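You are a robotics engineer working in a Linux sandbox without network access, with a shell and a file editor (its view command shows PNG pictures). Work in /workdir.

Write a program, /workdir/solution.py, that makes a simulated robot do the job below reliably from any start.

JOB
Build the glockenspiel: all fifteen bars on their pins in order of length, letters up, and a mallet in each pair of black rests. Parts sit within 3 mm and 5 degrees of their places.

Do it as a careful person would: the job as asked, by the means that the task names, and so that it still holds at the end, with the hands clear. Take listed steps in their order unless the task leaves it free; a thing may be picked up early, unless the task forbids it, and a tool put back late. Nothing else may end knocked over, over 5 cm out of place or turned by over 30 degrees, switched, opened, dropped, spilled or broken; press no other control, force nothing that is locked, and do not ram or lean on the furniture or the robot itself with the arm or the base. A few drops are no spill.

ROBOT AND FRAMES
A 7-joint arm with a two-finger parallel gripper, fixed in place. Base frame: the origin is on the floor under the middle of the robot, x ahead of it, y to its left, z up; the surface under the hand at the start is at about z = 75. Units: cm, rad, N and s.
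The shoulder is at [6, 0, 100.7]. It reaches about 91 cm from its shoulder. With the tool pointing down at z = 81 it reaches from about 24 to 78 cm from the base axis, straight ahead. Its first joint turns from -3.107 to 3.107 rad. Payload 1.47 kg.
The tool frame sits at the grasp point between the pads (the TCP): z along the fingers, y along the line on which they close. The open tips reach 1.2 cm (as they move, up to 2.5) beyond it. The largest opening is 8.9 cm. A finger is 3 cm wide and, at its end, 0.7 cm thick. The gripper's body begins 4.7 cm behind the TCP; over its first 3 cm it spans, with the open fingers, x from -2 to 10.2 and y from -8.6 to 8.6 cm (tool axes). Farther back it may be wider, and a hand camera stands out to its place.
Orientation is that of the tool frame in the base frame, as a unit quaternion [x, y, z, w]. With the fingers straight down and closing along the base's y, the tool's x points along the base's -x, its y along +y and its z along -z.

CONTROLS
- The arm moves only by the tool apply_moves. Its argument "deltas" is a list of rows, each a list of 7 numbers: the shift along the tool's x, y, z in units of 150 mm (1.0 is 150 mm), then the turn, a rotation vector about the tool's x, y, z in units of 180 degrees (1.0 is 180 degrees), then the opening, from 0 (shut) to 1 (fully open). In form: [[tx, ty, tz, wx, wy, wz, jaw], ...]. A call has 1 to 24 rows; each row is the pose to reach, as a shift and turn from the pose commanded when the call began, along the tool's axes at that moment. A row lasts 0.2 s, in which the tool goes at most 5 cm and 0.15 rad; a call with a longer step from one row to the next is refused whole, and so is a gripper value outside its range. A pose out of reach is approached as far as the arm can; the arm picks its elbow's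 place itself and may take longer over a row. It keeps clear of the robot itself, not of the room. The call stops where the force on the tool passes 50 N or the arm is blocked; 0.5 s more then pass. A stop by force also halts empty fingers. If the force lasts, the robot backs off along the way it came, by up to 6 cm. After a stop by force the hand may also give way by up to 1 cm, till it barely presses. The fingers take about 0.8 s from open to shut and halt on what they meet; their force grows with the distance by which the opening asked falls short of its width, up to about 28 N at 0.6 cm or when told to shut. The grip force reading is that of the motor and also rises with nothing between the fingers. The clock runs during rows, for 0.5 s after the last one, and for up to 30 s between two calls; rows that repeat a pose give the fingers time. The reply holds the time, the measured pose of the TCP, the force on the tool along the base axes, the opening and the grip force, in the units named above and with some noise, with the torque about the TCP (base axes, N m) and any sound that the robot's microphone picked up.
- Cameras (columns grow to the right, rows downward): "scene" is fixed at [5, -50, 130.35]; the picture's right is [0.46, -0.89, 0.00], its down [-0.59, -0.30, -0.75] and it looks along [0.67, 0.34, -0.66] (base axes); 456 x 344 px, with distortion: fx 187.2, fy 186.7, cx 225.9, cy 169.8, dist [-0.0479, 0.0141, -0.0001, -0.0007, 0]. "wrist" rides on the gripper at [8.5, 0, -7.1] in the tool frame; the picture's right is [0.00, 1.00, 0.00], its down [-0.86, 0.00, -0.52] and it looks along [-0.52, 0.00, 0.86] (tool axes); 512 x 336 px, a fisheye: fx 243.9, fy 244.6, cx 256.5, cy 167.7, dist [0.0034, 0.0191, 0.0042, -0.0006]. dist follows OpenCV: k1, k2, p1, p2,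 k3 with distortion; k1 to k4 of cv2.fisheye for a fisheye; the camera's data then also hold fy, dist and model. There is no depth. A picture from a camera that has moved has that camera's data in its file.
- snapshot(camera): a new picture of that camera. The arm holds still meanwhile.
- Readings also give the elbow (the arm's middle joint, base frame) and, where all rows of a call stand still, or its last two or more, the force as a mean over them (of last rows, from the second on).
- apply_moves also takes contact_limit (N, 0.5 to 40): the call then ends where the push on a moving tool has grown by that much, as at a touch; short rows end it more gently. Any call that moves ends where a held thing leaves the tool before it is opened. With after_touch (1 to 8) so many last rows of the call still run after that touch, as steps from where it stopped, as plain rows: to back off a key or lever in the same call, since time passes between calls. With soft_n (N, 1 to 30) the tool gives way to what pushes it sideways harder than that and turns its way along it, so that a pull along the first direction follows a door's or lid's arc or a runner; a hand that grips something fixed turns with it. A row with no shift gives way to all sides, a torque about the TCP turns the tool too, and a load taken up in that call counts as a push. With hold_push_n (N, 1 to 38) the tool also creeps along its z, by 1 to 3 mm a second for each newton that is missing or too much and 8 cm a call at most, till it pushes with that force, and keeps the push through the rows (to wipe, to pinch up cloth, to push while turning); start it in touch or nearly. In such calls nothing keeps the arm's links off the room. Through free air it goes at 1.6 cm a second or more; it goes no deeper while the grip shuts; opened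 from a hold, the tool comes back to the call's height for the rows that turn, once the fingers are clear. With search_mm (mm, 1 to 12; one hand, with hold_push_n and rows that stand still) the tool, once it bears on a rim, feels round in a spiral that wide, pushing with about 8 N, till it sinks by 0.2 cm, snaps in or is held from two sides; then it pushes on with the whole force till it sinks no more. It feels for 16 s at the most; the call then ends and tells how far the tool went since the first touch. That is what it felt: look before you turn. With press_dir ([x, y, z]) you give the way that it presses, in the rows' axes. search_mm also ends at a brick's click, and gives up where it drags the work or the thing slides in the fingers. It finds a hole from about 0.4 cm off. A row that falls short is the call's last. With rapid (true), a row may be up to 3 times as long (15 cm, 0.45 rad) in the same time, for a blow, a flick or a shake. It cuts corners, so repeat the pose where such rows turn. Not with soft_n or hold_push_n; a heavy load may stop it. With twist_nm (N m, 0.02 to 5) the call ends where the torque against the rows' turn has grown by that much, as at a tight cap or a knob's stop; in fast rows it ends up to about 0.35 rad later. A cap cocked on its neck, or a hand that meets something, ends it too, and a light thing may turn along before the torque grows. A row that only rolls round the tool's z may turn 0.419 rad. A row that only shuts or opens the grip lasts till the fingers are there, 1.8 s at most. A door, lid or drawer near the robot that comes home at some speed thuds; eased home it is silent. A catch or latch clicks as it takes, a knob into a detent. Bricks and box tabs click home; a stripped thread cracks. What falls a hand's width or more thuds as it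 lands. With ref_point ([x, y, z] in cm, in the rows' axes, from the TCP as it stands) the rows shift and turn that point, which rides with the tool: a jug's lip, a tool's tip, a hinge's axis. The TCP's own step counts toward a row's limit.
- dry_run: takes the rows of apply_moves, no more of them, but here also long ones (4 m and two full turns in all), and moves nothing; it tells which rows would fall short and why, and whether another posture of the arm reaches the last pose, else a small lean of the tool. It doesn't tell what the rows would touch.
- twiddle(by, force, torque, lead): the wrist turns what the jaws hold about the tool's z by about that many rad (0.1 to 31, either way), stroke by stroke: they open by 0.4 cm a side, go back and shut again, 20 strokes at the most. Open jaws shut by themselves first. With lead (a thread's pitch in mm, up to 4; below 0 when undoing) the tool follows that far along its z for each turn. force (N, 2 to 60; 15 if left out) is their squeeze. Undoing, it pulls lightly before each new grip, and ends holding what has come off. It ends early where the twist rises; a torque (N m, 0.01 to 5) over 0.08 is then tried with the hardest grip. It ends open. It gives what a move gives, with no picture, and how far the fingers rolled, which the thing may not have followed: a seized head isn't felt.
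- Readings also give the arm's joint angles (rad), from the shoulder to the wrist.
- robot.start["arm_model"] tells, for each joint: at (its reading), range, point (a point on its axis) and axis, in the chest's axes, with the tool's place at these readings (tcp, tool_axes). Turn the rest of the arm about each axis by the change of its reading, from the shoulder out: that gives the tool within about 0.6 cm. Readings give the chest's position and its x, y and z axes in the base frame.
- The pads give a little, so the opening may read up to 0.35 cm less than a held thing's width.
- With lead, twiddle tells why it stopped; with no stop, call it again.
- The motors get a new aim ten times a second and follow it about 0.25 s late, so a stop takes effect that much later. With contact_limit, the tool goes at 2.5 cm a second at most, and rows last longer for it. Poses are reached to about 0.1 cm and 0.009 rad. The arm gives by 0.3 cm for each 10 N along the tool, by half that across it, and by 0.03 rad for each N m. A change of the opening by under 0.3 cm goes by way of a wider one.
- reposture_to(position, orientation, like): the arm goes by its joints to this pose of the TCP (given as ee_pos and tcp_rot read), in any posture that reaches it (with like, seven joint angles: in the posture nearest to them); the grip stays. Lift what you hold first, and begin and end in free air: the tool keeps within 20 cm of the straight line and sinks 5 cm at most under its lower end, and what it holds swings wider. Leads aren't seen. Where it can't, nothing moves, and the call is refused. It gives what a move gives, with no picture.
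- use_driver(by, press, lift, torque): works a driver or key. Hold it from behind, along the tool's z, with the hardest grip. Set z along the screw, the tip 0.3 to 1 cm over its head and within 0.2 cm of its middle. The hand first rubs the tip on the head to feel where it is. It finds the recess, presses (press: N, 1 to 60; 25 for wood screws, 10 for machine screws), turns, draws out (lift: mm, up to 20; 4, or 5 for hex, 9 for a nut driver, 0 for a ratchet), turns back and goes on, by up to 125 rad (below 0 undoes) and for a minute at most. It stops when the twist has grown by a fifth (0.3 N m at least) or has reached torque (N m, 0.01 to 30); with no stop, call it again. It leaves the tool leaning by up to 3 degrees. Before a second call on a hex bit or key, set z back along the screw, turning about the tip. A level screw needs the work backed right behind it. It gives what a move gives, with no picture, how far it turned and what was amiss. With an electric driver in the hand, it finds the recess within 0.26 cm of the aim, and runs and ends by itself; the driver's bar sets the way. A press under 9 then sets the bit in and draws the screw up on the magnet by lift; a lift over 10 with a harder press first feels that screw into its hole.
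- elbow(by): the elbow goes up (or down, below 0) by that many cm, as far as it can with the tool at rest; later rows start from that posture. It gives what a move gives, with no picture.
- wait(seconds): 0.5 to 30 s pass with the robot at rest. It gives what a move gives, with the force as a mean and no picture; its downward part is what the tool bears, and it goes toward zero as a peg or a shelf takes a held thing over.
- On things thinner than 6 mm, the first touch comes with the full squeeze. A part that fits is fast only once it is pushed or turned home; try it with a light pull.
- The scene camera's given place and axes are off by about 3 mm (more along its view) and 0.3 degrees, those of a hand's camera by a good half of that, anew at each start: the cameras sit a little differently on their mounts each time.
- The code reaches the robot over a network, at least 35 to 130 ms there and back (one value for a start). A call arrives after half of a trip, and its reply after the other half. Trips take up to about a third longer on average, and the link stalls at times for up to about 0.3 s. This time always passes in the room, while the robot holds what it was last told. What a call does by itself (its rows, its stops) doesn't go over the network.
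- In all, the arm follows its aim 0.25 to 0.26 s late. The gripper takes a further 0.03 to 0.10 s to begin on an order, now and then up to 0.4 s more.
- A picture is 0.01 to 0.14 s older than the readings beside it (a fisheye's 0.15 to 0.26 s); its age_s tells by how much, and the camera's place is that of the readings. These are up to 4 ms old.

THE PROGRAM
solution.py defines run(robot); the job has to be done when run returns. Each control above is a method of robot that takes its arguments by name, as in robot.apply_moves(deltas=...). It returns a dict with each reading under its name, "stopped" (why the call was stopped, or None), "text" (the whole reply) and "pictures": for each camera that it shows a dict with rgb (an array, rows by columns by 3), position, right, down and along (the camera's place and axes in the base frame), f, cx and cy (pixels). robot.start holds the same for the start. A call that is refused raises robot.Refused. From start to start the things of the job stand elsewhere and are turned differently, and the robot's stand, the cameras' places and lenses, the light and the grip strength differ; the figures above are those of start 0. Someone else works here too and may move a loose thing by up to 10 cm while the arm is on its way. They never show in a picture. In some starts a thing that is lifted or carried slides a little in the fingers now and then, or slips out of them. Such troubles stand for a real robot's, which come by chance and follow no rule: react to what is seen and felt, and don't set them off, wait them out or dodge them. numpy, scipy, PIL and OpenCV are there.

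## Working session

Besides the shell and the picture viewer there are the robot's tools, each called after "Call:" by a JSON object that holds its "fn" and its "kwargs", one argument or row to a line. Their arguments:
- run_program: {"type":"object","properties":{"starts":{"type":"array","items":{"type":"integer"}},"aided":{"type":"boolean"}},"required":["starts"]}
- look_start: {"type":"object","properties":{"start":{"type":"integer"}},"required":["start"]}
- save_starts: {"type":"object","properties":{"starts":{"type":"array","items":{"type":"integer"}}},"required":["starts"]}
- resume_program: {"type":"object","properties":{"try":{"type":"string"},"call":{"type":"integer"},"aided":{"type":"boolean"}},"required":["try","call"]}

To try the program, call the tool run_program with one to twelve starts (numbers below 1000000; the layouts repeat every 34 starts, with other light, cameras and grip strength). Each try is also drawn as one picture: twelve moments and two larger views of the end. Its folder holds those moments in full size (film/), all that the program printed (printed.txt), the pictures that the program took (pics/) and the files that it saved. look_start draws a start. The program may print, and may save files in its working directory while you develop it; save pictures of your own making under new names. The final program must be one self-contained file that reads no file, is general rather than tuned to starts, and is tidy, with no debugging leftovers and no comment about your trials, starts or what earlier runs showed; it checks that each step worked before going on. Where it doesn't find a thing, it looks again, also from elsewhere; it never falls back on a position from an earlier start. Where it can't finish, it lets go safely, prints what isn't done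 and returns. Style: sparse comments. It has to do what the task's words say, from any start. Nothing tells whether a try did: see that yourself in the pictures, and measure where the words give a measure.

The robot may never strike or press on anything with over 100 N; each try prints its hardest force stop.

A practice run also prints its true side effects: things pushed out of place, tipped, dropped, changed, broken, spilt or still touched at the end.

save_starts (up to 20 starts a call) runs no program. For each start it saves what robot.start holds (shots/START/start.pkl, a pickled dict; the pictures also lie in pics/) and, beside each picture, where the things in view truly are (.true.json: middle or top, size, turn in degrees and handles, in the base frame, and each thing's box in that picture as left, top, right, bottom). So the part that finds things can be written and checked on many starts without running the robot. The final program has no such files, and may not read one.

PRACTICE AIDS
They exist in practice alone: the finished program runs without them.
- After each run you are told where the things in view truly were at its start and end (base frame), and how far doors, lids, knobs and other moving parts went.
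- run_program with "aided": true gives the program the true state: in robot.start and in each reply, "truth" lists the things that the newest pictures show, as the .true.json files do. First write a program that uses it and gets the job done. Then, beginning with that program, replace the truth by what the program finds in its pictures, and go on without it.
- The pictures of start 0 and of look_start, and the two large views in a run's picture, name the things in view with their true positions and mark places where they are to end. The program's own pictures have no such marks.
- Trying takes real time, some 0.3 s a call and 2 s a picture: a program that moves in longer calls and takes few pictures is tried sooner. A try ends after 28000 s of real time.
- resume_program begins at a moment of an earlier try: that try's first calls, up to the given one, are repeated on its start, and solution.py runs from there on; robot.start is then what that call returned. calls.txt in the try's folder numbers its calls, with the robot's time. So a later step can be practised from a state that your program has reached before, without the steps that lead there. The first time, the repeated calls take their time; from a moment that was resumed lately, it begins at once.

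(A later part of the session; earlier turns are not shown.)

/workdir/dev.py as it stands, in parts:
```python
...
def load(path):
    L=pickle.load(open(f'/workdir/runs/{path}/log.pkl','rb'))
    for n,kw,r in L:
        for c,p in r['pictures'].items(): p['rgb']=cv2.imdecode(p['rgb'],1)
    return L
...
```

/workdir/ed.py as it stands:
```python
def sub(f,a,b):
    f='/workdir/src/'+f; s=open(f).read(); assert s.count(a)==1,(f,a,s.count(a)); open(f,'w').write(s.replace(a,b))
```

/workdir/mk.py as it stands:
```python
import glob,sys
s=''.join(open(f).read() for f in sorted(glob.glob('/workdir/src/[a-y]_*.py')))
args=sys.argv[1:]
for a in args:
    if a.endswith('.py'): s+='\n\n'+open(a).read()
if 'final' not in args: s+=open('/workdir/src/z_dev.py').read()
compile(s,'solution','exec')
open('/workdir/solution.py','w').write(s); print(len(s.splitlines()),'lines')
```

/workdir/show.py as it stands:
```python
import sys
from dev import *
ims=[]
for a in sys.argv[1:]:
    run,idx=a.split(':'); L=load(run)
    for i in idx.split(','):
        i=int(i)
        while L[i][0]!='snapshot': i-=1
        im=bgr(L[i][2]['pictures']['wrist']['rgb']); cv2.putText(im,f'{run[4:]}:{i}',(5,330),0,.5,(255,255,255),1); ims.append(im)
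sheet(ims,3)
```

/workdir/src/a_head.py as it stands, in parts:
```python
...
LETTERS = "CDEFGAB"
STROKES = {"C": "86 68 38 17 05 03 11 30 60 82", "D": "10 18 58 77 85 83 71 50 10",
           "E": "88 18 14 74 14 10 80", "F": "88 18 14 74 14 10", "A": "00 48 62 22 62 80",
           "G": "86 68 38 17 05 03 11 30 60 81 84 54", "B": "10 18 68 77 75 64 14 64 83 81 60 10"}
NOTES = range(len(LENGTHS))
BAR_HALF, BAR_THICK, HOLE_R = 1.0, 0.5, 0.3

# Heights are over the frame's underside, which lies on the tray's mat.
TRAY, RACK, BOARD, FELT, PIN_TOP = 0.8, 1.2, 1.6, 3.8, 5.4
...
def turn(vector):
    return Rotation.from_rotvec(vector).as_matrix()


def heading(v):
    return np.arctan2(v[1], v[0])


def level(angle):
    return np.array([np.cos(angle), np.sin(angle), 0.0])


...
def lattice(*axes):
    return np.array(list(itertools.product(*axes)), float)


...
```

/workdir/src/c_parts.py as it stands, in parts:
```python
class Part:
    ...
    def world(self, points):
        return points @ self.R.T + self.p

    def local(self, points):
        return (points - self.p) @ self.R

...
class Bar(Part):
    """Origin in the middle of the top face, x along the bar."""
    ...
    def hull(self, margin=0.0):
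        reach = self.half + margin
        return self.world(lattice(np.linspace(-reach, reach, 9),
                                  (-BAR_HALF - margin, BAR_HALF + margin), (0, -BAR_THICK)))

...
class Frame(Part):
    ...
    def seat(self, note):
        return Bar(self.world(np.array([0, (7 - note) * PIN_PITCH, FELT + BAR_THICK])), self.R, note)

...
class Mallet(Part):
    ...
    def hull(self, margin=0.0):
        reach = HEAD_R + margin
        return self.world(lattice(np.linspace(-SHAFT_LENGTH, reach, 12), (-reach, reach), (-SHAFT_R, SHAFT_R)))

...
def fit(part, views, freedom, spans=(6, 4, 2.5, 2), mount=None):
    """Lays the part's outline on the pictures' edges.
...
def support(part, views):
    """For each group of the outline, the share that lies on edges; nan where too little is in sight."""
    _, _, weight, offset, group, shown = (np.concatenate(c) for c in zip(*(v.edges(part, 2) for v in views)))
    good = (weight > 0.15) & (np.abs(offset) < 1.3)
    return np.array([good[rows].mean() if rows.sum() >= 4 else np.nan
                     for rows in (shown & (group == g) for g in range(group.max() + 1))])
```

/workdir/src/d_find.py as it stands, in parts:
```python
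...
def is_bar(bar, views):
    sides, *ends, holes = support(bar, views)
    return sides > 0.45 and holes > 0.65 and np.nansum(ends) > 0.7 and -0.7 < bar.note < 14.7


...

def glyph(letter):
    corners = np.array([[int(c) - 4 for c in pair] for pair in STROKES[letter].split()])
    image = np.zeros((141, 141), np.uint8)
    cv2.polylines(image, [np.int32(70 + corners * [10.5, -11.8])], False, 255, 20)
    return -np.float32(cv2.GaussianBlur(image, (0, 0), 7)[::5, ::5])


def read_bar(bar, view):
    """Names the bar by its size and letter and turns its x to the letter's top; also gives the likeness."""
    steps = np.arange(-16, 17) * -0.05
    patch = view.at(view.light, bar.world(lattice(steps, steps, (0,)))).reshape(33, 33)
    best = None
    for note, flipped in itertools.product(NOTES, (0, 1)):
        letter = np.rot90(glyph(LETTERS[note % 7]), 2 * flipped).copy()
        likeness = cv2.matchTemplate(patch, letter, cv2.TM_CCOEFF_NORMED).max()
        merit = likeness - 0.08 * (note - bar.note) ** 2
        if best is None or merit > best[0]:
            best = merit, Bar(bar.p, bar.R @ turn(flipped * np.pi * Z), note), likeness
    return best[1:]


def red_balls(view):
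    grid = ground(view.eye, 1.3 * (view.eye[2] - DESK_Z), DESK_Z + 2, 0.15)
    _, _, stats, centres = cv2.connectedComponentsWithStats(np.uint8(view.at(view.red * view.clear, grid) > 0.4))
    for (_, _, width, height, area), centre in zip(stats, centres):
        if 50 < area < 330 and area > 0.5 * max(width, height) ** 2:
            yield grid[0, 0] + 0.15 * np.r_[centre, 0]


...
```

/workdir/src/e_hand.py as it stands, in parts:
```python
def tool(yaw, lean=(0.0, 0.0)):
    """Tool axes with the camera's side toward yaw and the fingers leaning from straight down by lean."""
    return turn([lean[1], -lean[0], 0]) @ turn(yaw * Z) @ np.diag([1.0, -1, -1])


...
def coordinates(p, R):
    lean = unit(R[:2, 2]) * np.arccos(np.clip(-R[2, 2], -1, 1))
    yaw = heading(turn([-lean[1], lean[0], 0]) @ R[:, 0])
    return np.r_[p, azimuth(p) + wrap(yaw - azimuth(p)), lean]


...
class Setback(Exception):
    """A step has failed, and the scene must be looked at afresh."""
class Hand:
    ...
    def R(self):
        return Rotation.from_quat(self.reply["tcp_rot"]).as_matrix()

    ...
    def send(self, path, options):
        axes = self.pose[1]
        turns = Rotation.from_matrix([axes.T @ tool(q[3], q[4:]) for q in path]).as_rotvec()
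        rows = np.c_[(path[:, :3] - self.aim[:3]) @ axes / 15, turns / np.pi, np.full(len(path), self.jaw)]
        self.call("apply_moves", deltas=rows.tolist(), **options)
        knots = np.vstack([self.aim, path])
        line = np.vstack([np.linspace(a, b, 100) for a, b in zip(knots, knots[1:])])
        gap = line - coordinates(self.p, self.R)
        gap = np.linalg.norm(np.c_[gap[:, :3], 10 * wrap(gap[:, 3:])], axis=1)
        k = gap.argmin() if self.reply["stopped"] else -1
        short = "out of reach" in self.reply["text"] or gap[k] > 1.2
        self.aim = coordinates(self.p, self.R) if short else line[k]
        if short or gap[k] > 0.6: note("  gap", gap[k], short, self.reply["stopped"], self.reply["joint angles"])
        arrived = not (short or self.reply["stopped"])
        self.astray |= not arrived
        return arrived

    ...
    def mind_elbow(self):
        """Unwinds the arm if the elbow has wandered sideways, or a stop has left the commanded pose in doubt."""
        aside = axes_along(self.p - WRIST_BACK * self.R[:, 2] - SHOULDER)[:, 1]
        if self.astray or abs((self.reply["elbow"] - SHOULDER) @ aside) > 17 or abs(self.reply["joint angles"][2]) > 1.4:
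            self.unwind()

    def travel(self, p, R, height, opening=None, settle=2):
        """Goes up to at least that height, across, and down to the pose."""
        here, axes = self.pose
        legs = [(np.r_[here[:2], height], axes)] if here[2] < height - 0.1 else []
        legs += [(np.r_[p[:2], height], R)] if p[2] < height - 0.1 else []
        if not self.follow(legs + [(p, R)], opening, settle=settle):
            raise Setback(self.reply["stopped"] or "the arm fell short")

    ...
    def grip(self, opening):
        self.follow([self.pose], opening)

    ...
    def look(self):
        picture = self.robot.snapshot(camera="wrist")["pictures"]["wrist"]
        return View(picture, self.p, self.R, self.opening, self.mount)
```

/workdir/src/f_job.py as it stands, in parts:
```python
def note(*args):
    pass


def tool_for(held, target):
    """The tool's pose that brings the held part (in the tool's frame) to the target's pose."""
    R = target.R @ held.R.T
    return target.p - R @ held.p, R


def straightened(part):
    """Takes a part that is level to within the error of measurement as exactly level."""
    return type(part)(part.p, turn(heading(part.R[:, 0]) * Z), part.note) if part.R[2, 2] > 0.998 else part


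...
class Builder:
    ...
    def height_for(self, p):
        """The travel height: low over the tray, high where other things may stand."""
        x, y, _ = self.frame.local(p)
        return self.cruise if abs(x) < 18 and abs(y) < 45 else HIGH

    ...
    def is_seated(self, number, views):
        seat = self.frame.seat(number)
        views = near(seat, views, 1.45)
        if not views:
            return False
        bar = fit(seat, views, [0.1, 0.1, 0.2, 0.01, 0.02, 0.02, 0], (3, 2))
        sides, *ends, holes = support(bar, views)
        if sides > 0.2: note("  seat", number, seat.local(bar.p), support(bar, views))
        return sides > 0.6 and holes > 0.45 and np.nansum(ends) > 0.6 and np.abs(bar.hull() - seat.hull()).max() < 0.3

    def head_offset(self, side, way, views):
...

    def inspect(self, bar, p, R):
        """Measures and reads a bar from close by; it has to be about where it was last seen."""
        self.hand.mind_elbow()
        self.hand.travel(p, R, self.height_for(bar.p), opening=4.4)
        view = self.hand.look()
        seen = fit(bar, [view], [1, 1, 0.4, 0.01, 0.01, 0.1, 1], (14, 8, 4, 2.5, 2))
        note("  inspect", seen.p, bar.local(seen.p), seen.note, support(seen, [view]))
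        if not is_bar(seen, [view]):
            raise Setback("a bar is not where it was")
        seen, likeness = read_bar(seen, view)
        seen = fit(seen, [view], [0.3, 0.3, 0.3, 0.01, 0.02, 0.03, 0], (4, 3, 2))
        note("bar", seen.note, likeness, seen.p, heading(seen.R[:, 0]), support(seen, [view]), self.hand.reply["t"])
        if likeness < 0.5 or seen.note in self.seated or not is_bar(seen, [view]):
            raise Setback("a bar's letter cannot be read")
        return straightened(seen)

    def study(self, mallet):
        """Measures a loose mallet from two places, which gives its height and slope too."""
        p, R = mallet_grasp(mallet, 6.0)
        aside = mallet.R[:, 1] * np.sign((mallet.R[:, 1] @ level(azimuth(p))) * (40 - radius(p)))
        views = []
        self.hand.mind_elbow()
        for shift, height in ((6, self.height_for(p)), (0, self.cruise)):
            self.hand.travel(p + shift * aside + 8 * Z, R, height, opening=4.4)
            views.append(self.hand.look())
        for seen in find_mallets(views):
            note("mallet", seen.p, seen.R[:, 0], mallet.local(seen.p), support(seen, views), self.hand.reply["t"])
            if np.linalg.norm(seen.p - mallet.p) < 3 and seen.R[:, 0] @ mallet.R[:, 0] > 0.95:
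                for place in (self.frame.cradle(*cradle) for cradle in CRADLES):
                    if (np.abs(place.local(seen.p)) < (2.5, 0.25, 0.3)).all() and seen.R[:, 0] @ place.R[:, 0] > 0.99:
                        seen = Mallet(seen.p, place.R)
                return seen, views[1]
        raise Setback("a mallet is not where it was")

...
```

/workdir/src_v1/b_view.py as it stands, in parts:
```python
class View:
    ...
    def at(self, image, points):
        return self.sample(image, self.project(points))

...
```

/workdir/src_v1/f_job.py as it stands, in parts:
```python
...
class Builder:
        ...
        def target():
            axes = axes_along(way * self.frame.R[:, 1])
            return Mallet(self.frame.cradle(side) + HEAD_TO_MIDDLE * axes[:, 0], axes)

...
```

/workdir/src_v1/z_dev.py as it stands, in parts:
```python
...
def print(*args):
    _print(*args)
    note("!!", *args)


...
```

View /workdir/v/o.png

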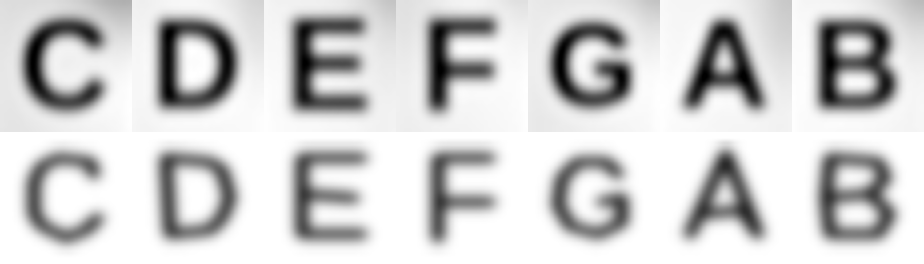

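```bash
cd /workdir; cat > t20.py <<'E'
from t17 import *
D=[e for e in D if abs(e['bar'].note-e['true'])<2]
S = {"C": [7, 6, 5, 9, 0, 10, -6, 8, -8, 4, -8, -4, -6, -7, 0, -10, 5, -8, 8, -5],
     "D": [-7, -9, -7, 10, 2, 10, 6, 7, 8, 0, 6, -6, 2, -9, -7, -9],
     "E": [8, 10, -7, 10, -7, 1, 6, 1, -7, 1, -7, -9, 8, -9],
     "F": [7, 10, -6, 10, -6, -1, 7, -1, -6, -1, -6, -10],
     "G": [6, 6, 3, 9, -4, 9, -8, 5, -9, -2, -6, -7, 0, -9, 7, -6, 7, -1, 2, -1],
     "A": [-9, -9, 0, 11, 8, -9, 5, -3, -6, -3],
     "B": [3, 1, -7, 1, -7, 10, 4, 10, 7, 5, 3, 1, 8, -4, 5, -9, -7, -9, -7, 1]}
def g2(l,pen=(15,11),blur=8):
    image=np.zeros((141,141),np.uint8)
    cv2.polylines(image,[np.int32(70+np.reshape(S[l],(-1,2))*[5,-5])],False,255)
    image=cv2.dilate(image,cv2.getStructuringElement(cv2.MORPH_ELLIPSE,pen))
    return -np.float32(cv2.GaussianBlur(image,(0,0),blur)[::5,::5])
steps=np.arange(-16,17)*-0.05
for name in ('light','shine','blue','sqrt','scales'):
  for blur in (6,8):
    G={(l,f):np.rot90(g2(l,blur=blur),2*f).copy() for l in LETTERS for f in (0,1)}
    rows=[]
    for e in D:
        v,bar=e['v'],e['bar']
        im={'light':v.light,'shine':v.shine}.get(name)
        if im is None: im=cv2.GaussianBlur(np.float32(e['pic']['rgb'][...,2]),(0,0),.6)
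        ps=[v.at(im,bar.world(k*lattice(steps,steps,(0,)))).reshape(33,33) for k in ((1,) if name!='scales' else (.96,1,1.04))]
        if name=='sqrt': ps=[-np.sqrt(np.maximum(np.percentile(p,70)-p,0)+2) for p in ps]
        sc={k:max(cv2.matchTemplate(np.float32(p),g,cv2.TM_CCOEFF_NORMED).max() for p in ps) for k,g in G.items()}
        l=LETTERS[e['true']%7]; nb=[LETTERS[(e['true']+d)%7] for d in (-1,1)]
        rows.append((sc[l,0]-max(sc[k] for k in sc if k[0] in nb),sc[l,0]-max(sc[k] for k in sc if k[0]!=l),sc[l,0]-sc[l,1],sc[l,0]))
    rows=np.array(rows); print(name,blur); print(np.sort(rows,0)[[0,1,2,3,10,140]].T)
E
python t20.py
```

```text
light 6
[[-0.046 -0.015  0.029  0.088  0.108  0.18 ]
 [-0.046 -0.015  0.029  0.078  0.089  0.134]
 [ 0.046  0.05   0.051  0.052  0.054  0.344]
 [ 0.758  0.889  0.902  0.903  0.919  0.952]]
light 8
[[-0.036 -0.009  0.037  0.101  0.115  0.172]
 [-0.036 -0.009  0.037  0.069  0.083  0.138]
 [ 0.04   0.044  0.046  0.046  0.049  0.361]
 [ 0.765  0.903  0.916  0.922  0.945  0.972]]
shine 6
[[-0.041 -0.01   0.044  0.08   0.106  0.18 ]
 [-0.041 -0.01   0.044  0.072  0.089  0.136]
 [ 0.043  0.049  0.052  0.052  0.057  0.344]
 [ 0.771  0.778  0.801  0.844  0.893  0.949]]
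shine 8
[[-0.032  0.     0.054  0.067  0.105  0.172]
 [-0.032  0.     0.054  0.054  0.079  0.142]
 [ 0.039  0.041  0.043  0.043  0.049  0.361]
 [ 0.774  0.792  0.794  0.845  0.905  0.966]]
blue 6
[[-0.042 -0.011  0.041  0.084  0.109  0.18 ]
 [-0.042 -0.011  0.041  0.079  0.09   0.135]
 [ 0.047  0.047  0.053  0.053  0.056  0.343]
 [ 0.775  0.825  0.847  0.871  0.906  0.95 ]]
blue 8
[[-0.033 -0.002  0.05   0.079  0.108  0.173]
 [-0.033 -0.002  0.05   0.062  0.081  0.14 ]
 [ 0.04   0.042  0.044  0.045  0.049  0.362]
 [ 0.789  0.829  0.843  0.876  0.919  0.968]]
sqrt 6
[[-0.011  0.034  0.072  0.079  0.103  0.183]
 [-0.011  0.034  0.061  0.07   0.074  0.131]
 [ 0.034  0.037  0.039  0.04   0.044  0.312]
 [ 0.765  0.77   0.82   0.823  0.857  0.915]]
sqrt 8
[[-0.002  0.043  0.07   0.074  0.104  0.182]
 [-0.002  0.043  0.055  0.057  0.071  0.14 ]
 [ 0.032  0.034  0.035  0.036  0.041  0.336]
 [ 0.777  0.781  0.834  0.846  0.877  0.949]]
scales 6
[[-0.042 -0.007  0.056  0.078  0.103  0.169]
 [-0.042 -0.007  0.056  0.067  0.074  0.126]
 [ 0.047  0.047  0.053  0.053  0.056  0.343]
 [ 0.779  0.837  0.855  0.873  0.906  0.95 ]]
scales 8
[[-0.023  0.004  0.067  0.083  0.108  0.164]
 [-0.023  0.004  0.058  0.062  0.069  0.129]
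 [ 0.04   0.042  0.044  0.045  0.049  0.361]
 [ 0.803  0.845  0.854  0.88   0.924  0.969]]
```

```bash
cd /workdir; cat > t21.py <<'E'
import glob,re,numpy as np
np.set_printoptions(precision=2,suppress=True,linewidth=200)
for d in sorted(glob.glob('runs/01[2-9]_start*')):
    N=open(d+'/notes.txt').read().splitlines()
    C=[];S=[]
    for l in N:
        if '  seat ' in l:
            a=[np.array(x.split(),float) for x in re.findall(r'\[(.*?)\]',l)]
            (C if '.00' in l.split()[2] or l.split()[2].isdigit() and not any(m.split()[0]==l.split()[0] and m.split()[1]=='survey' for m in N) else S).append(np.r_[a[0],a[1]])
    C=np.array(C);S=np.array([s for s in S if s[3]>.6])
    print(d[5:],'close z',C[:,2].min(),C[:,2].max(),'xy',abs(C[:,:2]).max(),'holes',np.nanmin(C[:,6]),'| survey z',S[:,2].min(),S[:,2].max(),'xy',abs(S[:,:2]).max(),'holes',np.nanmin(S[:,6]),'sides',S[:,3].min())
E
python t21.py
```

```text
012_start36 close z -0.02 0.04 xy 0.11 holes 0.83 | survey z -0.02 0.04 xy 0.08 holes 0.91 sides 0.96
012_start38 close z 0.09 0.19 xy 0.11 holes 0.79 | survey z 0.08 0.14 xy 0.06 holes 0.91 sides 0.99
012_start41 close z 0.01 0.1 xy 0.11 holes 0.83 | survey z -0.01 0.13 xy 0.09 holes 0.92 sides 0.97
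012_start51 close z 0.01 0.1 xy 0.08 holes 0.83 | survey z 0.02 0.05 xy 0.06 holes 0.91 sides 0.99
013_start35 close z 0.05 0.12 xy 0.1 holes 0.83 | survey z 0.05 0.1 xy 0.11 holes 0.89 sides 0.99
013_start37 close z -0.04 0.05 xy 0.08 holes 0.83 | survey z -0.01 0.12 xy 0.1 holes 0.9 sides 0.99
013_start39 close z 0.08 0.19 xy 0.1 holes 0.83 | survey z 0.08 0.14 xy 0.09 holes 0.88 sides 0.94
013_start40 close z 0.04 0.15 xy 0.07 holes 0.83 | survey z 0.03 0.11 xy 0.08 holes 0.91 sides 0.96
013_start43 close z 0.05 0.16 xy 0.14 holes 0.79 | survey z 0.04 0.09 xy 0.11 holes 0.91 sides 0.99
013_start44 close z 0.06 0.15 xy 0.11 holes 0.83 | survey z 0.06 0.12 xy 0.11 holes 0.91 sides 0.99
013_start45 close z 0.09 0.21 xy 0.11 holes 0.79 | survey z 0.07 0.15 xy 0.06 holes 0.89 sides 0.99
013_start48 close z -0.02 0.06 xy 0.08 holes 0.83 | survey z -0.0 0.12 xy 0.1 holes 0.86 sides 0.94
013_start49 close z -0.02 0.08 xy 0.1 holes 0.83 | survey z 0.02 0.09 xy 0.09 holes 0.91 sides 0.99
013_start50 close z 0.01 0.11 xy 0.07 holes 0.83 | survey z 0.05 0.09 xy 0.08 holes 0.92 sides 0.99
014_start42 close z 0.04 0.12 xy 0.08 holes 0.75 | survey z 0.06 0.13 xy 0.06 holes 0.92 sides 1.0
014_start46 close z 0.02 0.09 xy 0.07 holes 0.83 | survey z 0.03 0.1 xy 0.1 holes 0.91 sides 1.0
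014_start47 close z 0.09 0.2 xy 0.1 holes 0.71 | survey z 0.07 0.18 xy 0.12 holes 0.9 sides 0.96
014_start52 close z 0.06 0.16 xy 0.09 holes 0.83 | survey z 0.05 0.1 xy 0.11 holes 0.91 sides 0.99
014_start53 close z -0.02 0.07 xy 0.09 holes 0.83 | survey z 0.03 0.07 xy 0.07 holes 0.93 sides 0.99
014_start71 close z -0.04 0.1 xy 0.1 holes 0.83 | survey z 0.01 0.06 xy 0.12 holes 0.89 sides 0.99
```

```bash
cd /workdir; cat ed.py; cat > e1.py <<'E'
from ed import sub
import re
s=open('src/a_head.py').read()
a=s.index('STROKES = '); b=s.index('NOTES = ')
s=s[:a]+'''STROKES = {"C": [7, 6, 5, 9, 0, 10, -6, 8, -8, 4, -8, -4, -6, -7, 0, -10, 5, -8, 8, -5],
           "D": [-7, -9, -7, 10, 2, 10, 6, 7, 8, 0, 6, -6, 2, -9, -7, -9],
           "E": [8, 10, -7, 10, -7, 1, 6, 1, -7, 1, -7, -9, 8, -9],
           "F": [7, 10, -6, 10, -6, -1, 7, -1, -6, -1, -6, -10],
           "G": [6, 6, 3, 9, -4, 9, -8, 5, -9, -2, -6, -7, 0, -9, 7, -6, 7, -1, 2, -1],
           "A": [-9, -9, 0, 11, 8, -9, 5, -3, -6, -3],
           "B": [3, 1, -7, 1, -7, 10, 4, 10, 7, 5, 3, 1, 8, -4, 5, -9, -7, -9, -7, 1]}
'''+s[b:]
open('src/a_head.py','w').write(s)
s=open('src/d_find.py').read()
a=s.index('def glyph('); b=s.index('def red_balls')
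s=s[:a]+'''def glyph(letter):
    image = np.zeros((141, 141), np.uint8)
    cv2.polylines(image, [np.int32(70 + np.reshape(STROKES[letter], (-1, 2)) * [5, -5])], False, 255)
    image = cv2.dilate(image, cv2.getStructuringElement(cv2.MORPH_ELLIPSE, (15, 11)))
    return -np.float32(cv2.GaussianBlur(image, (0, 0), 8)[::5, ::5])


def read_bar(bar, view):
    """Names the bar by its size and letter and turns its x to the letter's top; None if there is doubt."""
    steps = np.arange(-16, 17) * -0.05
    patch = view.at(view.light, bar.world(lattice(steps, steps, (0,)))).reshape(33, 33)
    likeness = np.array([[cv2.matchTemplate(np.rot90(patch, k).copy(), glyph(LETTERS[n % 7]), cv2.TM_CCOEFF_NORMED).max()
                          for k in (0, 2)] for n in NOTES])
    merit = likeness.max(axis=1) - 0.08 * (np.array(NOTES) - bar.note) ** 2
    runner_up, best = np.argsort(merit)[-2:]
    note("  read", best, likeness[best], merit[best] - merit[runner_up])
    if likeness[best].max() < 0.75 or merit[best] - merit[runner_up] < 0.06:
        return None
    return Bar(bar.p, bar.R @ turn(likeness[best].argmax() * np.pi * Z), int(best))


'''+s[b:]
open('src/d_find.py','w').write(s)
s=open('src/f_job.py').read()
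a=s.index('    def inspect('); b=s.index('    def study')
s=s[:a]+'''    def inspect(self, bar, p, R):
        """Measures and reads a bar from close by, from more than one place if glare hides its letter."""
        inward, views = level(heading(self.frame.p - bar.p)), []
        self.hand.mind_elbow()
        for shift in (0 * Z, 5 * inward + 1.5 * Z, 1.5 * Z - 5 * R[:, 0]):
            self.hand.travel(p + shift, R, self.height_for(bar.p), opening=4.4)
            views.append(self.hand.look())
            seen = fit(bar, views, [1, 1, 0.4, 0.01, 0.01, 0.1, 1], (14, 8, 4, 2.5, 2))
            note("  inspect", seen.p, bar.local(seen.p), seen.note, support(seen, views))
            if not is_bar(seen, views):
                raise Setback("a bar is not where it was")
            seen = read_bar(seen, views[-1])
            if seen and seen.note not in self.seated:
                seen = fit(seen, views, [0.3, 0.3, 0.3, 0.01, 0.02, 0.03, 0], (4, 3, 2))
                note("bar", seen.note, 0, seen.p, heading(seen.R[:, 0]), support(seen, views), self.hand.reply["t"])
                return straightened(seen)
        raise Setback("a bar's letter cannot be read")

'''+s[b:]
s=s.replace('''        return sides > 0.6 and holes > 0.45 and np.nansum(ends) > 0.6 and np.abs(bar.hull() - seat.hull()).max() < 0.3
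''','''        offset = np.abs(bar.hull() - seat.hull() - BLOOM * Z).max()
        return sides > 0.6 and holes > 0.45 and np.nansum(ends) > 0.6 and offset < 0.3
''')
open('src/f_job.py','w').write(s)
sub('a_head.py','BAR_HALF, BAR_THICK, HOLE_R = 1.0, 0.5, 0.3\n','BAR_HALF, BAR_THICK, HOLE_R = 1.0, 0.5, 0.3\nBLOOM = 0.1  # bright metal looks a little larger, and so nearer, than it is\n')
E
python e1.py; python mk.py; cat > t22.py <<'E'
from t17 import *
import dev
bad=0
for e in D:
    r=read_bar(e['bar'],e['v'])
    if r is None or r.note!=e['true'] or r.R[:,0]@e['bar'].R[:,0]<0: print(e['run'],e['i'],e['true'],r and r.note,e['bar'].note)
E
python t22.py
```

```text
def sub(f,a,b):
    f='/workdir/src/'+f; s=open(f).read(); assert s.count(a)==1,(f,a,s.count(a)); open(f,'w').write(s.replace(a,b))
1152 lines
014_start42 228 13 9 9.357181365761578
014_start47 173 2 None 2.451998520237644
014_start47 211 9 None 9.90155567411773
014_start47 233 2 None 2.4242819781807783
014_start47 254 2 None 2.473132095924424
```

```bash
cd /workdir; sed -n 1,200p runs/014_start42/notes.txt | grep -n -B5 -A16 "left the tool" | cut -c1-200 | grep -v rested | head -40
cat > x3.py <<'E'
_align = Builder.align
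_state = {"n": 0, "rng": None, "dropped": set()}


def _dropping_align(self, held, target, freedom):
    if _state["rng"] is None:
        _state["rng"] = np.random.default_rng(int(abs(self.hand.mount[0]) * 1e6))
        _state["which"] = set(_state["rng"].choice(15, 4, replace=False)) | {"m"}
    key = "m" if isinstance(held, Mallet) else held.note
    if key in _state["which"] and key not in _state["dropped"]:
        _state["dropped"].add(key)
        f = _state["rng"].uniform(0.15, 1.0)
        p, R = tool_for(held, target())
        a, b = self.hand.aim.copy(), coordinates(p, R)
        q = a + f * (b - a)
        q[2] = self.height_for(self.hand.p)
        self.hand.travel(q[:3], tool(q[3], q[4:]), q[2], settle=0)
        note("!! DROP", key, f, self.frame.local(q[:3]))
        self.hand.grip(4)
        self.picked_at = None
        raise Setback("dropped on purpose")
    return _align(self, held, target, freedom)


Builder.align = _dropping_align
E
python mk.py x3.py
```

```text
43-  77   lowered [-0.03 -0.07  0.31] None [0.3, 0.1, -0.8]
44-  80   seat 11.00 [-0.02 -0.05  0.07] [1.   1.   1.   0.92]
45-  82   inspect [ 44.11 -12.05  77.72] [0.09 0.01 0.07] 4.19 [1. 1. 1. 1.]
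46-  82 bar 4.00 0.87 [ 44.04 -12.05  77.63] 0.05 [1. 1. 1. 1.] 121.10
47-  85   gripped 2.00 [0.08 0.   0.02]
48:  86 !! Setback: stopped in row 8: the held thing left the tool; the commanded pose is now the measured one
49-  87   gap 0.67 False None [0.29, -0.101, -0.232, 2.498, -0.04, 0.742, 0.049]
50-  88   gap 0.63 False None [0.283, -0.239, -0.213, 2.395, -0.066, 0.979, 0.072]
51-  89   gap 0.81 False None [0.276, -0.218, -0.208, 2.093, -0.051, 1.264, 0.045]
52-  90   unwound [ 0.01  0.04 -0.02] [0.063, -0.197, -0.002, 2.079, -0.005, 1.26, 0.005]
53- 104   seat 0 [-0.04 -0.02  0.1 ] [1.   1.   1.   0.93]
54- 104   seat 3 [0.04 0.05 0.08] [1.   1.   1.   0.93]
55- 104   seat 11 [-0.02 -0.05  0.12] [1.   1.   1.   0.96]
56- 104   seat 14 [0.03 0.03 0.13] [1.   1.   1.   0.94]
61- 104 survey [46.25 18.   75.84] [0.9 1. ] [0, 3, 11, 14] {} [ 3.98  6.92  9.86  6.03  1.03  7.94 12.96  1.98  4.97 11.94  8.98] [(array([62.91,  7.97, 77.48]), array([ 16.66, -10.03,   1.65])), (ar
62- 106   inspect [44.01 -9.34 77.7 ] [ 0.07 -0.02  0.07] 4.10 [1. 1. 1. 1.]
63- 106 bar 4.00 0.88 [43.97 -9.35 77.66] 0.05 [1. 1. 1. 1.] 154.10
64- 109   gripped 2.01 [ 0.02  0.09 -0.01]
1179 lines
```

Call:
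{"fn": "run_program", "kwargs": {
  "starts": [0,1,2,4]
}}

```text
start 0: the program ran to its end; ended at 1031 s after 745 calls; force stops 0; side effects: none; picture: runs/015_start0/film.png
truly, at the start (base frame, cm): glockenspiel frame middle [45.8, 18.0, 78.5], turned -90.0 degrees; chime bar middle [44.1, -7.0, 77.2], turned -93.0 degrees; chime bar middle [44.1, 53.2, 77.2], turned -88.0 degrees; chime bar middle [44.1, -22.3, 77.2], turned -90.0 degrees; chime bar middle [44.1, 43.0, 77.2], turned -92.0 degrees; chime bar middle [44.1, -12.1, 77.2], turned -87.0 degrees; chime bar middle [44.1, 58.3, 77.2], turned -89.0 degrees; chime bar middle [44.1, -17.2, 77.2], turned -91.0 degrees; chime bar middle [44.1, 48.1, 77.2], turned -93.0 degrees; chime bar middle [58.6, -17.2, 77.2], turned -88.0 degrees; chime bar middle [58.6, 58.3, 77.2], turned -90.0 degrees; chime bar middle [58.6, -12.1, 77.2], turned -92.0 degrees; chime bar middle [58.6, 43.0, 77.2], turned -87.0 degrees; chime bar middle [58.6, -22.3, 77.2], turned -89.0 degrees; chime bar middle [58.6, 53.2, 77.2], turned -91.0 degrees; chime bar middle [58.6, -7.0, 77.2], turned -93.0 degrees
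truly, at the end (base frame, cm): glockenspiel frame middle [45.8, 18.0, 78.5], turned -90.0 degrees; chime bar middle [46.3, 35.1, 79.8], turned -90.0 degrees; chime bar middle [46.3, 32.7, 79.8], turned -90.0 degrees; chime bar middle [46.4, 30.2, 79.8], turned -90.0 degrees; chime bar middle [46.4, 27.7, 79.8], turned -90.0 degrees; chime bar middle [46.4, 25.3, 79.8], turned -90.0 degrees; chime bar middle [46.4, 22.9, 79.8], turned -90.0 degrees; chime bar middle [46.3, 4.5, 79.8], turned 90.0 degrees; chime bar middle [46.3, 18.0, 79.8], turned -90.0 degrees; chime bar middle [46.3, 15.5, 79.8], turned -90.0 degrees; chime bar middle [46.3, 13.2, 79.8], turned -90.0 degrees; chime bar middle [58.1, -12.3, 77.2], turned -96.0 degrees; chime bar middle [48.6, 11.7, 80.4], turned -68.0 degrees; chime bar middle [46.3, 5.7, 80.3], turned -90.0 degrees; chime bar middle [46.4, 3.3, 80.3], turned -90.0 degrees; chime bar middle [46.4, 0.8, 79.8], turned -90.0 degrees
Setback: dropped on purpose
Setback: a bar does not go on its pins
Setback: dropped on purpose
Setback: a bar's letter cannot be read
Setback: stopped in row 11: the held thing left the tool; the commanded pose is now the measured one
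Setback: dropped on purpose
Setback: the grip missed
Setback: a bar is not down on its pins
Setback: dropped on purpose
Setback: a bar is not where it was
Setback: a bar does not go on its pins
Setback: a bar cannot be gripped
Setback: a bar does not go on its pins
Setback: a bar does not go on its pins
Setback: a bar is not where it was
Setback: a bar does not go on its pins
Setback: a bar does not go on its pins
Setback: a bar is not where it was
Setback: a bar is not where it was
Not in place: the 11.6 cm bar B, the 9.8 cm bar F, the 9.2 cm bar G, the 8.7 cm bar A, a mallet, a mallet

start 1: the program ran to its end; ended at 990 s after 714 calls; force stops 0; side effects: none; picture: runs/015_start1/film.png
truly, at the start (base frame, cm): glockenspiel frame middle [41.8, 29.8, 78.5], turned -45.0 degrees; chime bar middle [58.2, 10.9, 77.2], turned -48.0 degrees; chime bar middle [15.7, 53.5, 77.2], turned -43.0 degrees; chime bar middle [69.0, 0.0, 77.2], turned -45.0 degrees; chime bar middle [22.9, 46.3, 77.2], turned -47.0 degrees; chime bar middle [61.8, 7.2, 77.2], turned -42.0 degrees; chime bar middle [12.1, 57.1, 77.2], turned -44.0 degrees; chime bar middle [65.4, 3.6, 77.2], turned -46.0 degrees; chime bar middle [19.3, 49.9, 77.2], turned -48.0 degrees; chime bar middle [75.7, 13.9, 77.2], turned -43.0 degrees; chime bar middle [22.4, 67.3, 77.2], turned -45.0 degrees; chime bar middle [72.1, 17.5, 77.2], turned -47.0 degrees; chime bar middle [33.2, 56.5, 77.2], turned -42.0 degrees; chime bar middle [79.3, 10.3, 77.2], turned -44.0 degrees; chime bar middle [26.0, 63.7, 77.2], turned -46.0 degrees; chime bar middle [68.5, 21.1, 77.2], turned -48.0 degrees
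truly, at the end (base frame, cm): glockenspiel frame middle [41.5, 29.4, 78.5], turned -47.0 degrees; chime bar middle [30.1, 42.2, 79.8], turned -47.0 degrees; chime bar middle [31.8, 40.4, 79.8], turned -47.0 degrees; chime bar middle [69.2, 0.3, 77.2], turned -45.0 degrees; chime bar middle [33.6, 36.5, 80.6], turned -47.0 degrees; chime bar middle [36.7, 35.1, 79.8], turned -47.0 degrees; chime bar middle [38.5, 33.4, 79.8], turned -47.0 degrees; chime bar middle [42.4, 28.6, 80.7], turned 133.0 degrees; chime bar middle [41.9, 29.8, 79.8], turned -47.0 degrees; chime bar middle [62.2, 19.7, 76.0], turned -43.0 degrees; chime bar middle [45.2, 26.3, 79.8], turned -46.0 degrees; chime bar middle [47.0, 24.4, 79.8], turned -47.0 degrees; chime bar middle [48.6, 22.7, 79.8], turned -46.0 degrees; chime bar middle [50.3, 20.9, 79.8], turned -47.0 degrees; chime bar middle [51.9, 19.2, 79.8], turned -47.0 degrees; chime bar middle [53.7, 17.4, 79.8], turned -45.0 degrees
Setback: dropped on purpose
Setback: a bar is not where it was
Setback: dropped on purpose
Setback: dropped on purpose
Setback: a bar's letter cannot be read
Setback: dropped on purpose
Setback: a bar cannot be gripped
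Setback: a bar does not go on its pins
Setback: a bar's letter cannot be read
Setback: a bar cannot be gripped
Setback: a bar does not go on its pins
Setback: a bar cannot be gripped
Setback: a bar's letter cannot be read
Setback: a bar does not go on its pins
Setback: the grip missed
Setback: a bar does not go on its pins
Setback: a bar's letter cannot be read
Setback: a bar's letter cannot be read
Setback: a bar cannot be gripped
Not in place: the 14.3 cm bar E, the 13.8 cm bar F, the 11.6 cm bar B, the 10.7 cm bar D, a mallet, a mallet

start 2: the program ran to its end; ended at 711 s after 520 calls; force stops 0; side effects: none; picture: runs/015_start2/film.png
truly, at the start (base frame, cm): glockenspiel frame middle [35.8, 33.0, 78.5], turned -90.0 degrees; chime bar middle [34.1, 8.0, 77.2], turned -93.0 degrees; chime bar middle [34.1, 68.2, 77.2], turned -88.0 degrees; chime bar middle [34.1, -7.3, 77.2], turned -90.0 degrees; chime bar middle [34.1, 58.0, 77.2], turned -92.0 degrees; chime bar middle [34.1, 2.9, 77.2], turned -87.0 degrees; chime bar middle [34.1, 73.3, 77.2], turned -89.0 degrees; chime bar middle [34.1, -2.2, 77.2], turned -91.0 degrees; chime bar middle [34.1, 63.1, 77.2], turned -93.0 degrees; chime bar middle [48.6, -2.2, 77.2], turned -88.0 degrees; chime bar middle [48.6, 73.3, 77.2], turned -90.0 degrees; chime bar middle [48.6, 2.9, 77.2], turned -92.0 degrees; chime bar middle [48.6, 58.0, 77.2], turned -87.0 degrees; chime bar middle [48.6, -7.3, 77.2], turned -89.0 degrees; chime bar middle [48.6, 68.2, 77.2], turned -91.0 degrees; chime bar middle [48.6, 8.0, 77.2], turned -93.0 degrees
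truly, at the end (base frame, cm): glockenspiel frame middle [35.8, 33.0, 78.5], turned -90.0 degrees; chime bar middle [36.3, 50.2, 79.8], turned -89.0 degrees; chime bar middle [36.3, 47.7, 79.8], turned -90.0 degrees; chime bar middle [36.3, 45.2, 79.8], turned -90.0 degrees; chime bar middle [36.3, 42.9, 79.8], turned -90.0 degrees; chime bar middle [36.3, 40.3, 79.8], turned -90.0 degrees; chime bar middle [36.3, 37.9, 79.8], turned -90.0 degrees; chime bar middle [36.4, 35.4, 79.8], turned -90.0 degrees; chime bar middle [36.3, 32.9, 79.8], turned -90.0 degrees; chime bar middle [40.7, 21.6, 79.8], turned 79.0 degrees; chime bar middle [44.4, 42.5, 79.3], turned -90.0 degrees; chime bar middle [36.3, 25.6, 79.8], turned -90.0 degrees; chime bar middle [46.3, 48.7, 78.2], turned 0.0 degrees; chime bar middle [36.3, 20.7, 80.2], turned -89.0 degrees; chime bar middle [36.4, 18.2, 79.8], turned -90.0 degrees; chime bar middle [36.3, 15.8, 79.8], turned -90.0 degrees
Setback: dropped on purpose
Setback: dropped on purpose
Setback: a bar's letter cannot be read
Setback: dropped on purpose
Setback: dropped on purpose
Setback: a bar is not down on its pins
Setback: a bar's letter cannot be read
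Setback: a bar's letter cannot be read
Setback: a bar's letter cannot be read
Setback: a bar's letter cannot be read
Setback: a bar's letter cannot be read
Setback: a bar's letter cannot be read
Setback: a bar's letter cannot be read
Setback: a bar's letter cannot be read
Setback: a bar's letter cannot be read
Not in place: the 10.7 cm bar D, the 10.1 cm bar E, the 9.2 cm bar G, a mallet, a mallet

start 4: the program ran to its end; ended at 481 s after 336 calls; force stops 0; side effects: none; picture: runs/015_start4/film.png
truly, at the start (base frame, cm): glockenspiel frame middle [35.8, 18.0, 78.5], turned -90.0 degrees; chime bar middle [34.1, -7.0, 77.2], turned -93.0 degrees; chime bar middle [34.1, 53.2, 77.2], turned -88.0 degrees; chime bar middle [34.1, -22.3, 77.2], turned -90.0 degrees; chime bar middle [34.1, 43.0, 77.2], turned -92.0 degrees; chime bar middle [34.1, -12.1, 77.2], turned -87.0 degrees; chime bar middle [34.1, 58.3, 77.2], turned -89.0 degrees; chime bar middle [34.1, -17.2, 77.2], turned -91.0 degrees; chime bar middle [34.1, 48.1, 77.2], turned -93.0 degrees; chime bar middle [48.6, -17.2, 77.2], turned -88.0 degrees; chime bar middle [48.6, 58.3, 77.2], turned -90.0 degrees; chime bar middle [48.6, -12.1, 77.2], turned -92.0 degrees; chime bar middle [48.6, 43.0, 77.2], turned -87.0 degrees; chime bar middle [48.6, -22.3, 77.2], turned -89.0 degrees; chime bar middle [48.6, 53.2, 77.2], turned -91.0 degrees; chime bar middle [48.6, -7.0, 77.2], turned -93.0 degrees
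truly, at the end (base frame, cm): glockenspiel frame middle [35.8, 18.0, 78.5], turned -90.0 degrees; chime bar middle [36.2, 35.1, 79.8], turned -90.0 degrees; chime bar middle [36.4, 32.7, 79.8], turned -90.0 degrees; chime bar middle [35.8, 9.8, 81.1], turned 83.0 degrees; chime bar middle [36.3, 27.8, 79.8], turned -90.0 degrees; chime bar middle [36.4, 25.4, 79.8], turned -90.0 degrees; chime bar middle [36.3, 22.9, 79.8], turned -90.0 degrees; chime bar middle [36.3, 20.4, 79.8], turned -90.0 degrees; chime bar middle [36.4, 18.0, 79.8], turned -90.0 degrees; chime bar middle [36.4, 15.5, 79.8], turned -90.0 degrees; chime bar middle [38.3, 19.1, 80.7], turned -87.0 degrees; chime bar middle [36.4, 10.6, 79.8], turned -89.0 degrees; chime bar middle [36.4, 8.2, 79.8], turned -91.0 degrees; chime bar middle [40.5, -4.3, 76.6], turned -99.0 degrees; chime bar middle [36.3, 3.3, 79.8], turned -90.0 degrees; chime bar middle [36.4, 0.8, 79.8], turned -90.0 degrees
Setback: dropped on purpose
Setback: dropped on purpose
Setback: dropped on purpose
Setback: dropped on purpose
Setback: a bar is not where it was
Setback: a bar is not where it was
Setback: a bar is not where it was
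Setback: a bar is not where it was
Setback: a bar is not where it was
Not in place: the 14.3 cm bar E, the 10.1 cm bar E, the 8.7 cm bar A, a mallet, a mallet
```

```bash
cd /workdir; cat > t23.py <<'E'
from dev import *
for d in sorted(glob.glob('runs/0*_start*')):
    if not os.path.exists(d+'/log.pkl'): continue
    L=pickle.load(open(d+'/log.pkl','rb'))
    for i,(n,kw,r) in enumerate(L):
        if r.get('stopped') and 'left the tool' in r['stopped']:
            j=max(k for k in range(i) if L[k][0]=='apply_moves' and L[k][1]['deltas'][-1][6]==0 and len(L[k][1]['deltas'])==1)
            g=L[j][2]; ngr=sum(1 for k in range(i) if L[k][0]=='apply_moves' and L[k][1]['deltas'][-1][6]==0 and len(L[k][1]['deltas'])==1)
            print(d[5:],i,'grip#',ngr,r['stopped'][:18],'of',len(kw['deltas']),'dt %.1f'%(r['t']-g['t']),np.array(r['ee_pos'])-g['ee_pos'],'op',g['opening'],r['text'][-60:].replace('\n',' '))
E
python t23.py; for s in 0 1 2 4; do grep -E "DROP" runs/015_start$s/notes.txt; grep -E " survey " runs/015_start$s/notes.txt | cut -d' ' -f1-3 | awk '{printf $1" "}'; echo; done
```

```text
  69 !! DROP 11.00 0.86 [ 1.8  -4.86  9.7 ]
 159 !! DROP 6.00 0.61 [ -0.9  -12.37   9.7 ]
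 239 !! DROP 8.00 0.22 [  9.46 -28.11   9.7 ]
 319 !! DROP 2.00 0.27 [ -1.63 -26.22   9.7 ]
30 86 153 176 198 222 256 284 313 336 422 491 521 566 612 630 676 723 741 
  47 !! DROP 3.00 0.94 [-0.05 10.68  9.7 ]
 135 !! DROP 7.00 0.58 [-0.89 12.63  9.7 ]
 184 !! DROP 6.00 0.93 [-0.17 -0.29  9.7 ]
 240 !! DROP 8.00 0.44 [  6.89 -20.84   9.7 ]
30 64 82 152 201 223 257 287 345 402 432 478 508 530 578 608 656 678 700 
  58 !! DROP 11.00 0.29 [ 8.75 14.97  9.7 ]
 182 !! DROP 8.00 0.74 [  3.23 -10.89   9.7 ]
 262 !! DROP 9.00 0.54 [5.3  9.55 9.7 ]
 285 !! DROP 12.00 0.31 [  8.49 -31.66   9.7 ]
30 75 199 221 279 302 332 354 376 398 422 444 466 490 512 
 135 !! DROP 8.00 0.94 [ 0.78 -4.54  9.7 ]
 195 !! DROP 2.00 0.62 [-0.83 -7.64  9.7 ]
 218 !! DROP 9.00 0.87 [1.41 1.   9.7 ]
 241 !! DROP 12.00 0.64 [  4.35 -22.27   9.7 ]
30 152 212 235 258 276 294 314 332 Traceback (most recent call last):
  File "/workdir/t23.py", line 5, in <module>
    for i,(n,kw,r) in enumerate(L):
          ^^^^^^^^
ValueError: too many values to unpack (expected 3)
```

```bash
cd /workdir; sed -i "s#runs/0\*_start\*#runs/0*_start*#; s#    for i,(n,kw,r) in enumerate(L):#    if not isinstance(L,list) or len(L[0])!=3 or not isinstance(L[0],tuple): continue\n    for i,(n,kw,r) in enumerate(L):#" t23.py; python t23.py; python show.py 015_start0:80,170,250,330,735 015_start1:58,146,195,251 015_start2:69,193,273 015_start4:146,206,229
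```

```text
011_start5 219 grip# 17 stopped in row 4:  of 8 dt 1.2 [-0.31 -0.05  7.16] op 0.79 ng left the tool; the commanded pose is now the measured one
012_start36 39 grip# 1 stopped in row 7:  of 16 dt 1.9 [ 0.5  11.85  6.34] op 2.02 ng left the tool; the commanded pose is now the measured one
012_start41 131 grip# 9 stopped in row 7:  of 15 dt 2.0 [ 0.67 13.42  6.03] op 2.0 ng left the tool; the commanded pose is now the measured one
013_start39 60 grip# 3 stopped in row 9:  of 9 dt 2.4 [-12.35   7.7    5.68] op 2.01 ng left the tool; the commanded pose is now the measured one
013_start40 135 grip# 10 stopped in row 8:  of 14 dt 2.0 [-5.15 14.3   6.26] op 2.02 ng left the tool; the commanded pose is now the measured one
013_start48 314 grip# 19 stopped in row 5:  of 10 dt 3.8 [-0.09  0.12  0.89] op 0.81 ng left the tool; the commanded pose is now the measured one
013_start50 91 grip# 6 stopped in row 7:  of 13 dt 1.9 [  1.32 -13.43   6.33] op 1.97 ng left the tool; the commanded pose is now the measured one
014_start42 86 grip# 5 stopped in row 8:  of 15 dt 2.0 [ 0.6  14.86  6.29] op 2.0 ng left the tool; the commanded pose is now the measured one
015_start0 204 grip# 10 stopped in row 11: of 11 dt 2.7 [  2.11 -20.53   5.82] op 2.0 ng left the tool; the commanded pose is now the measured one
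```

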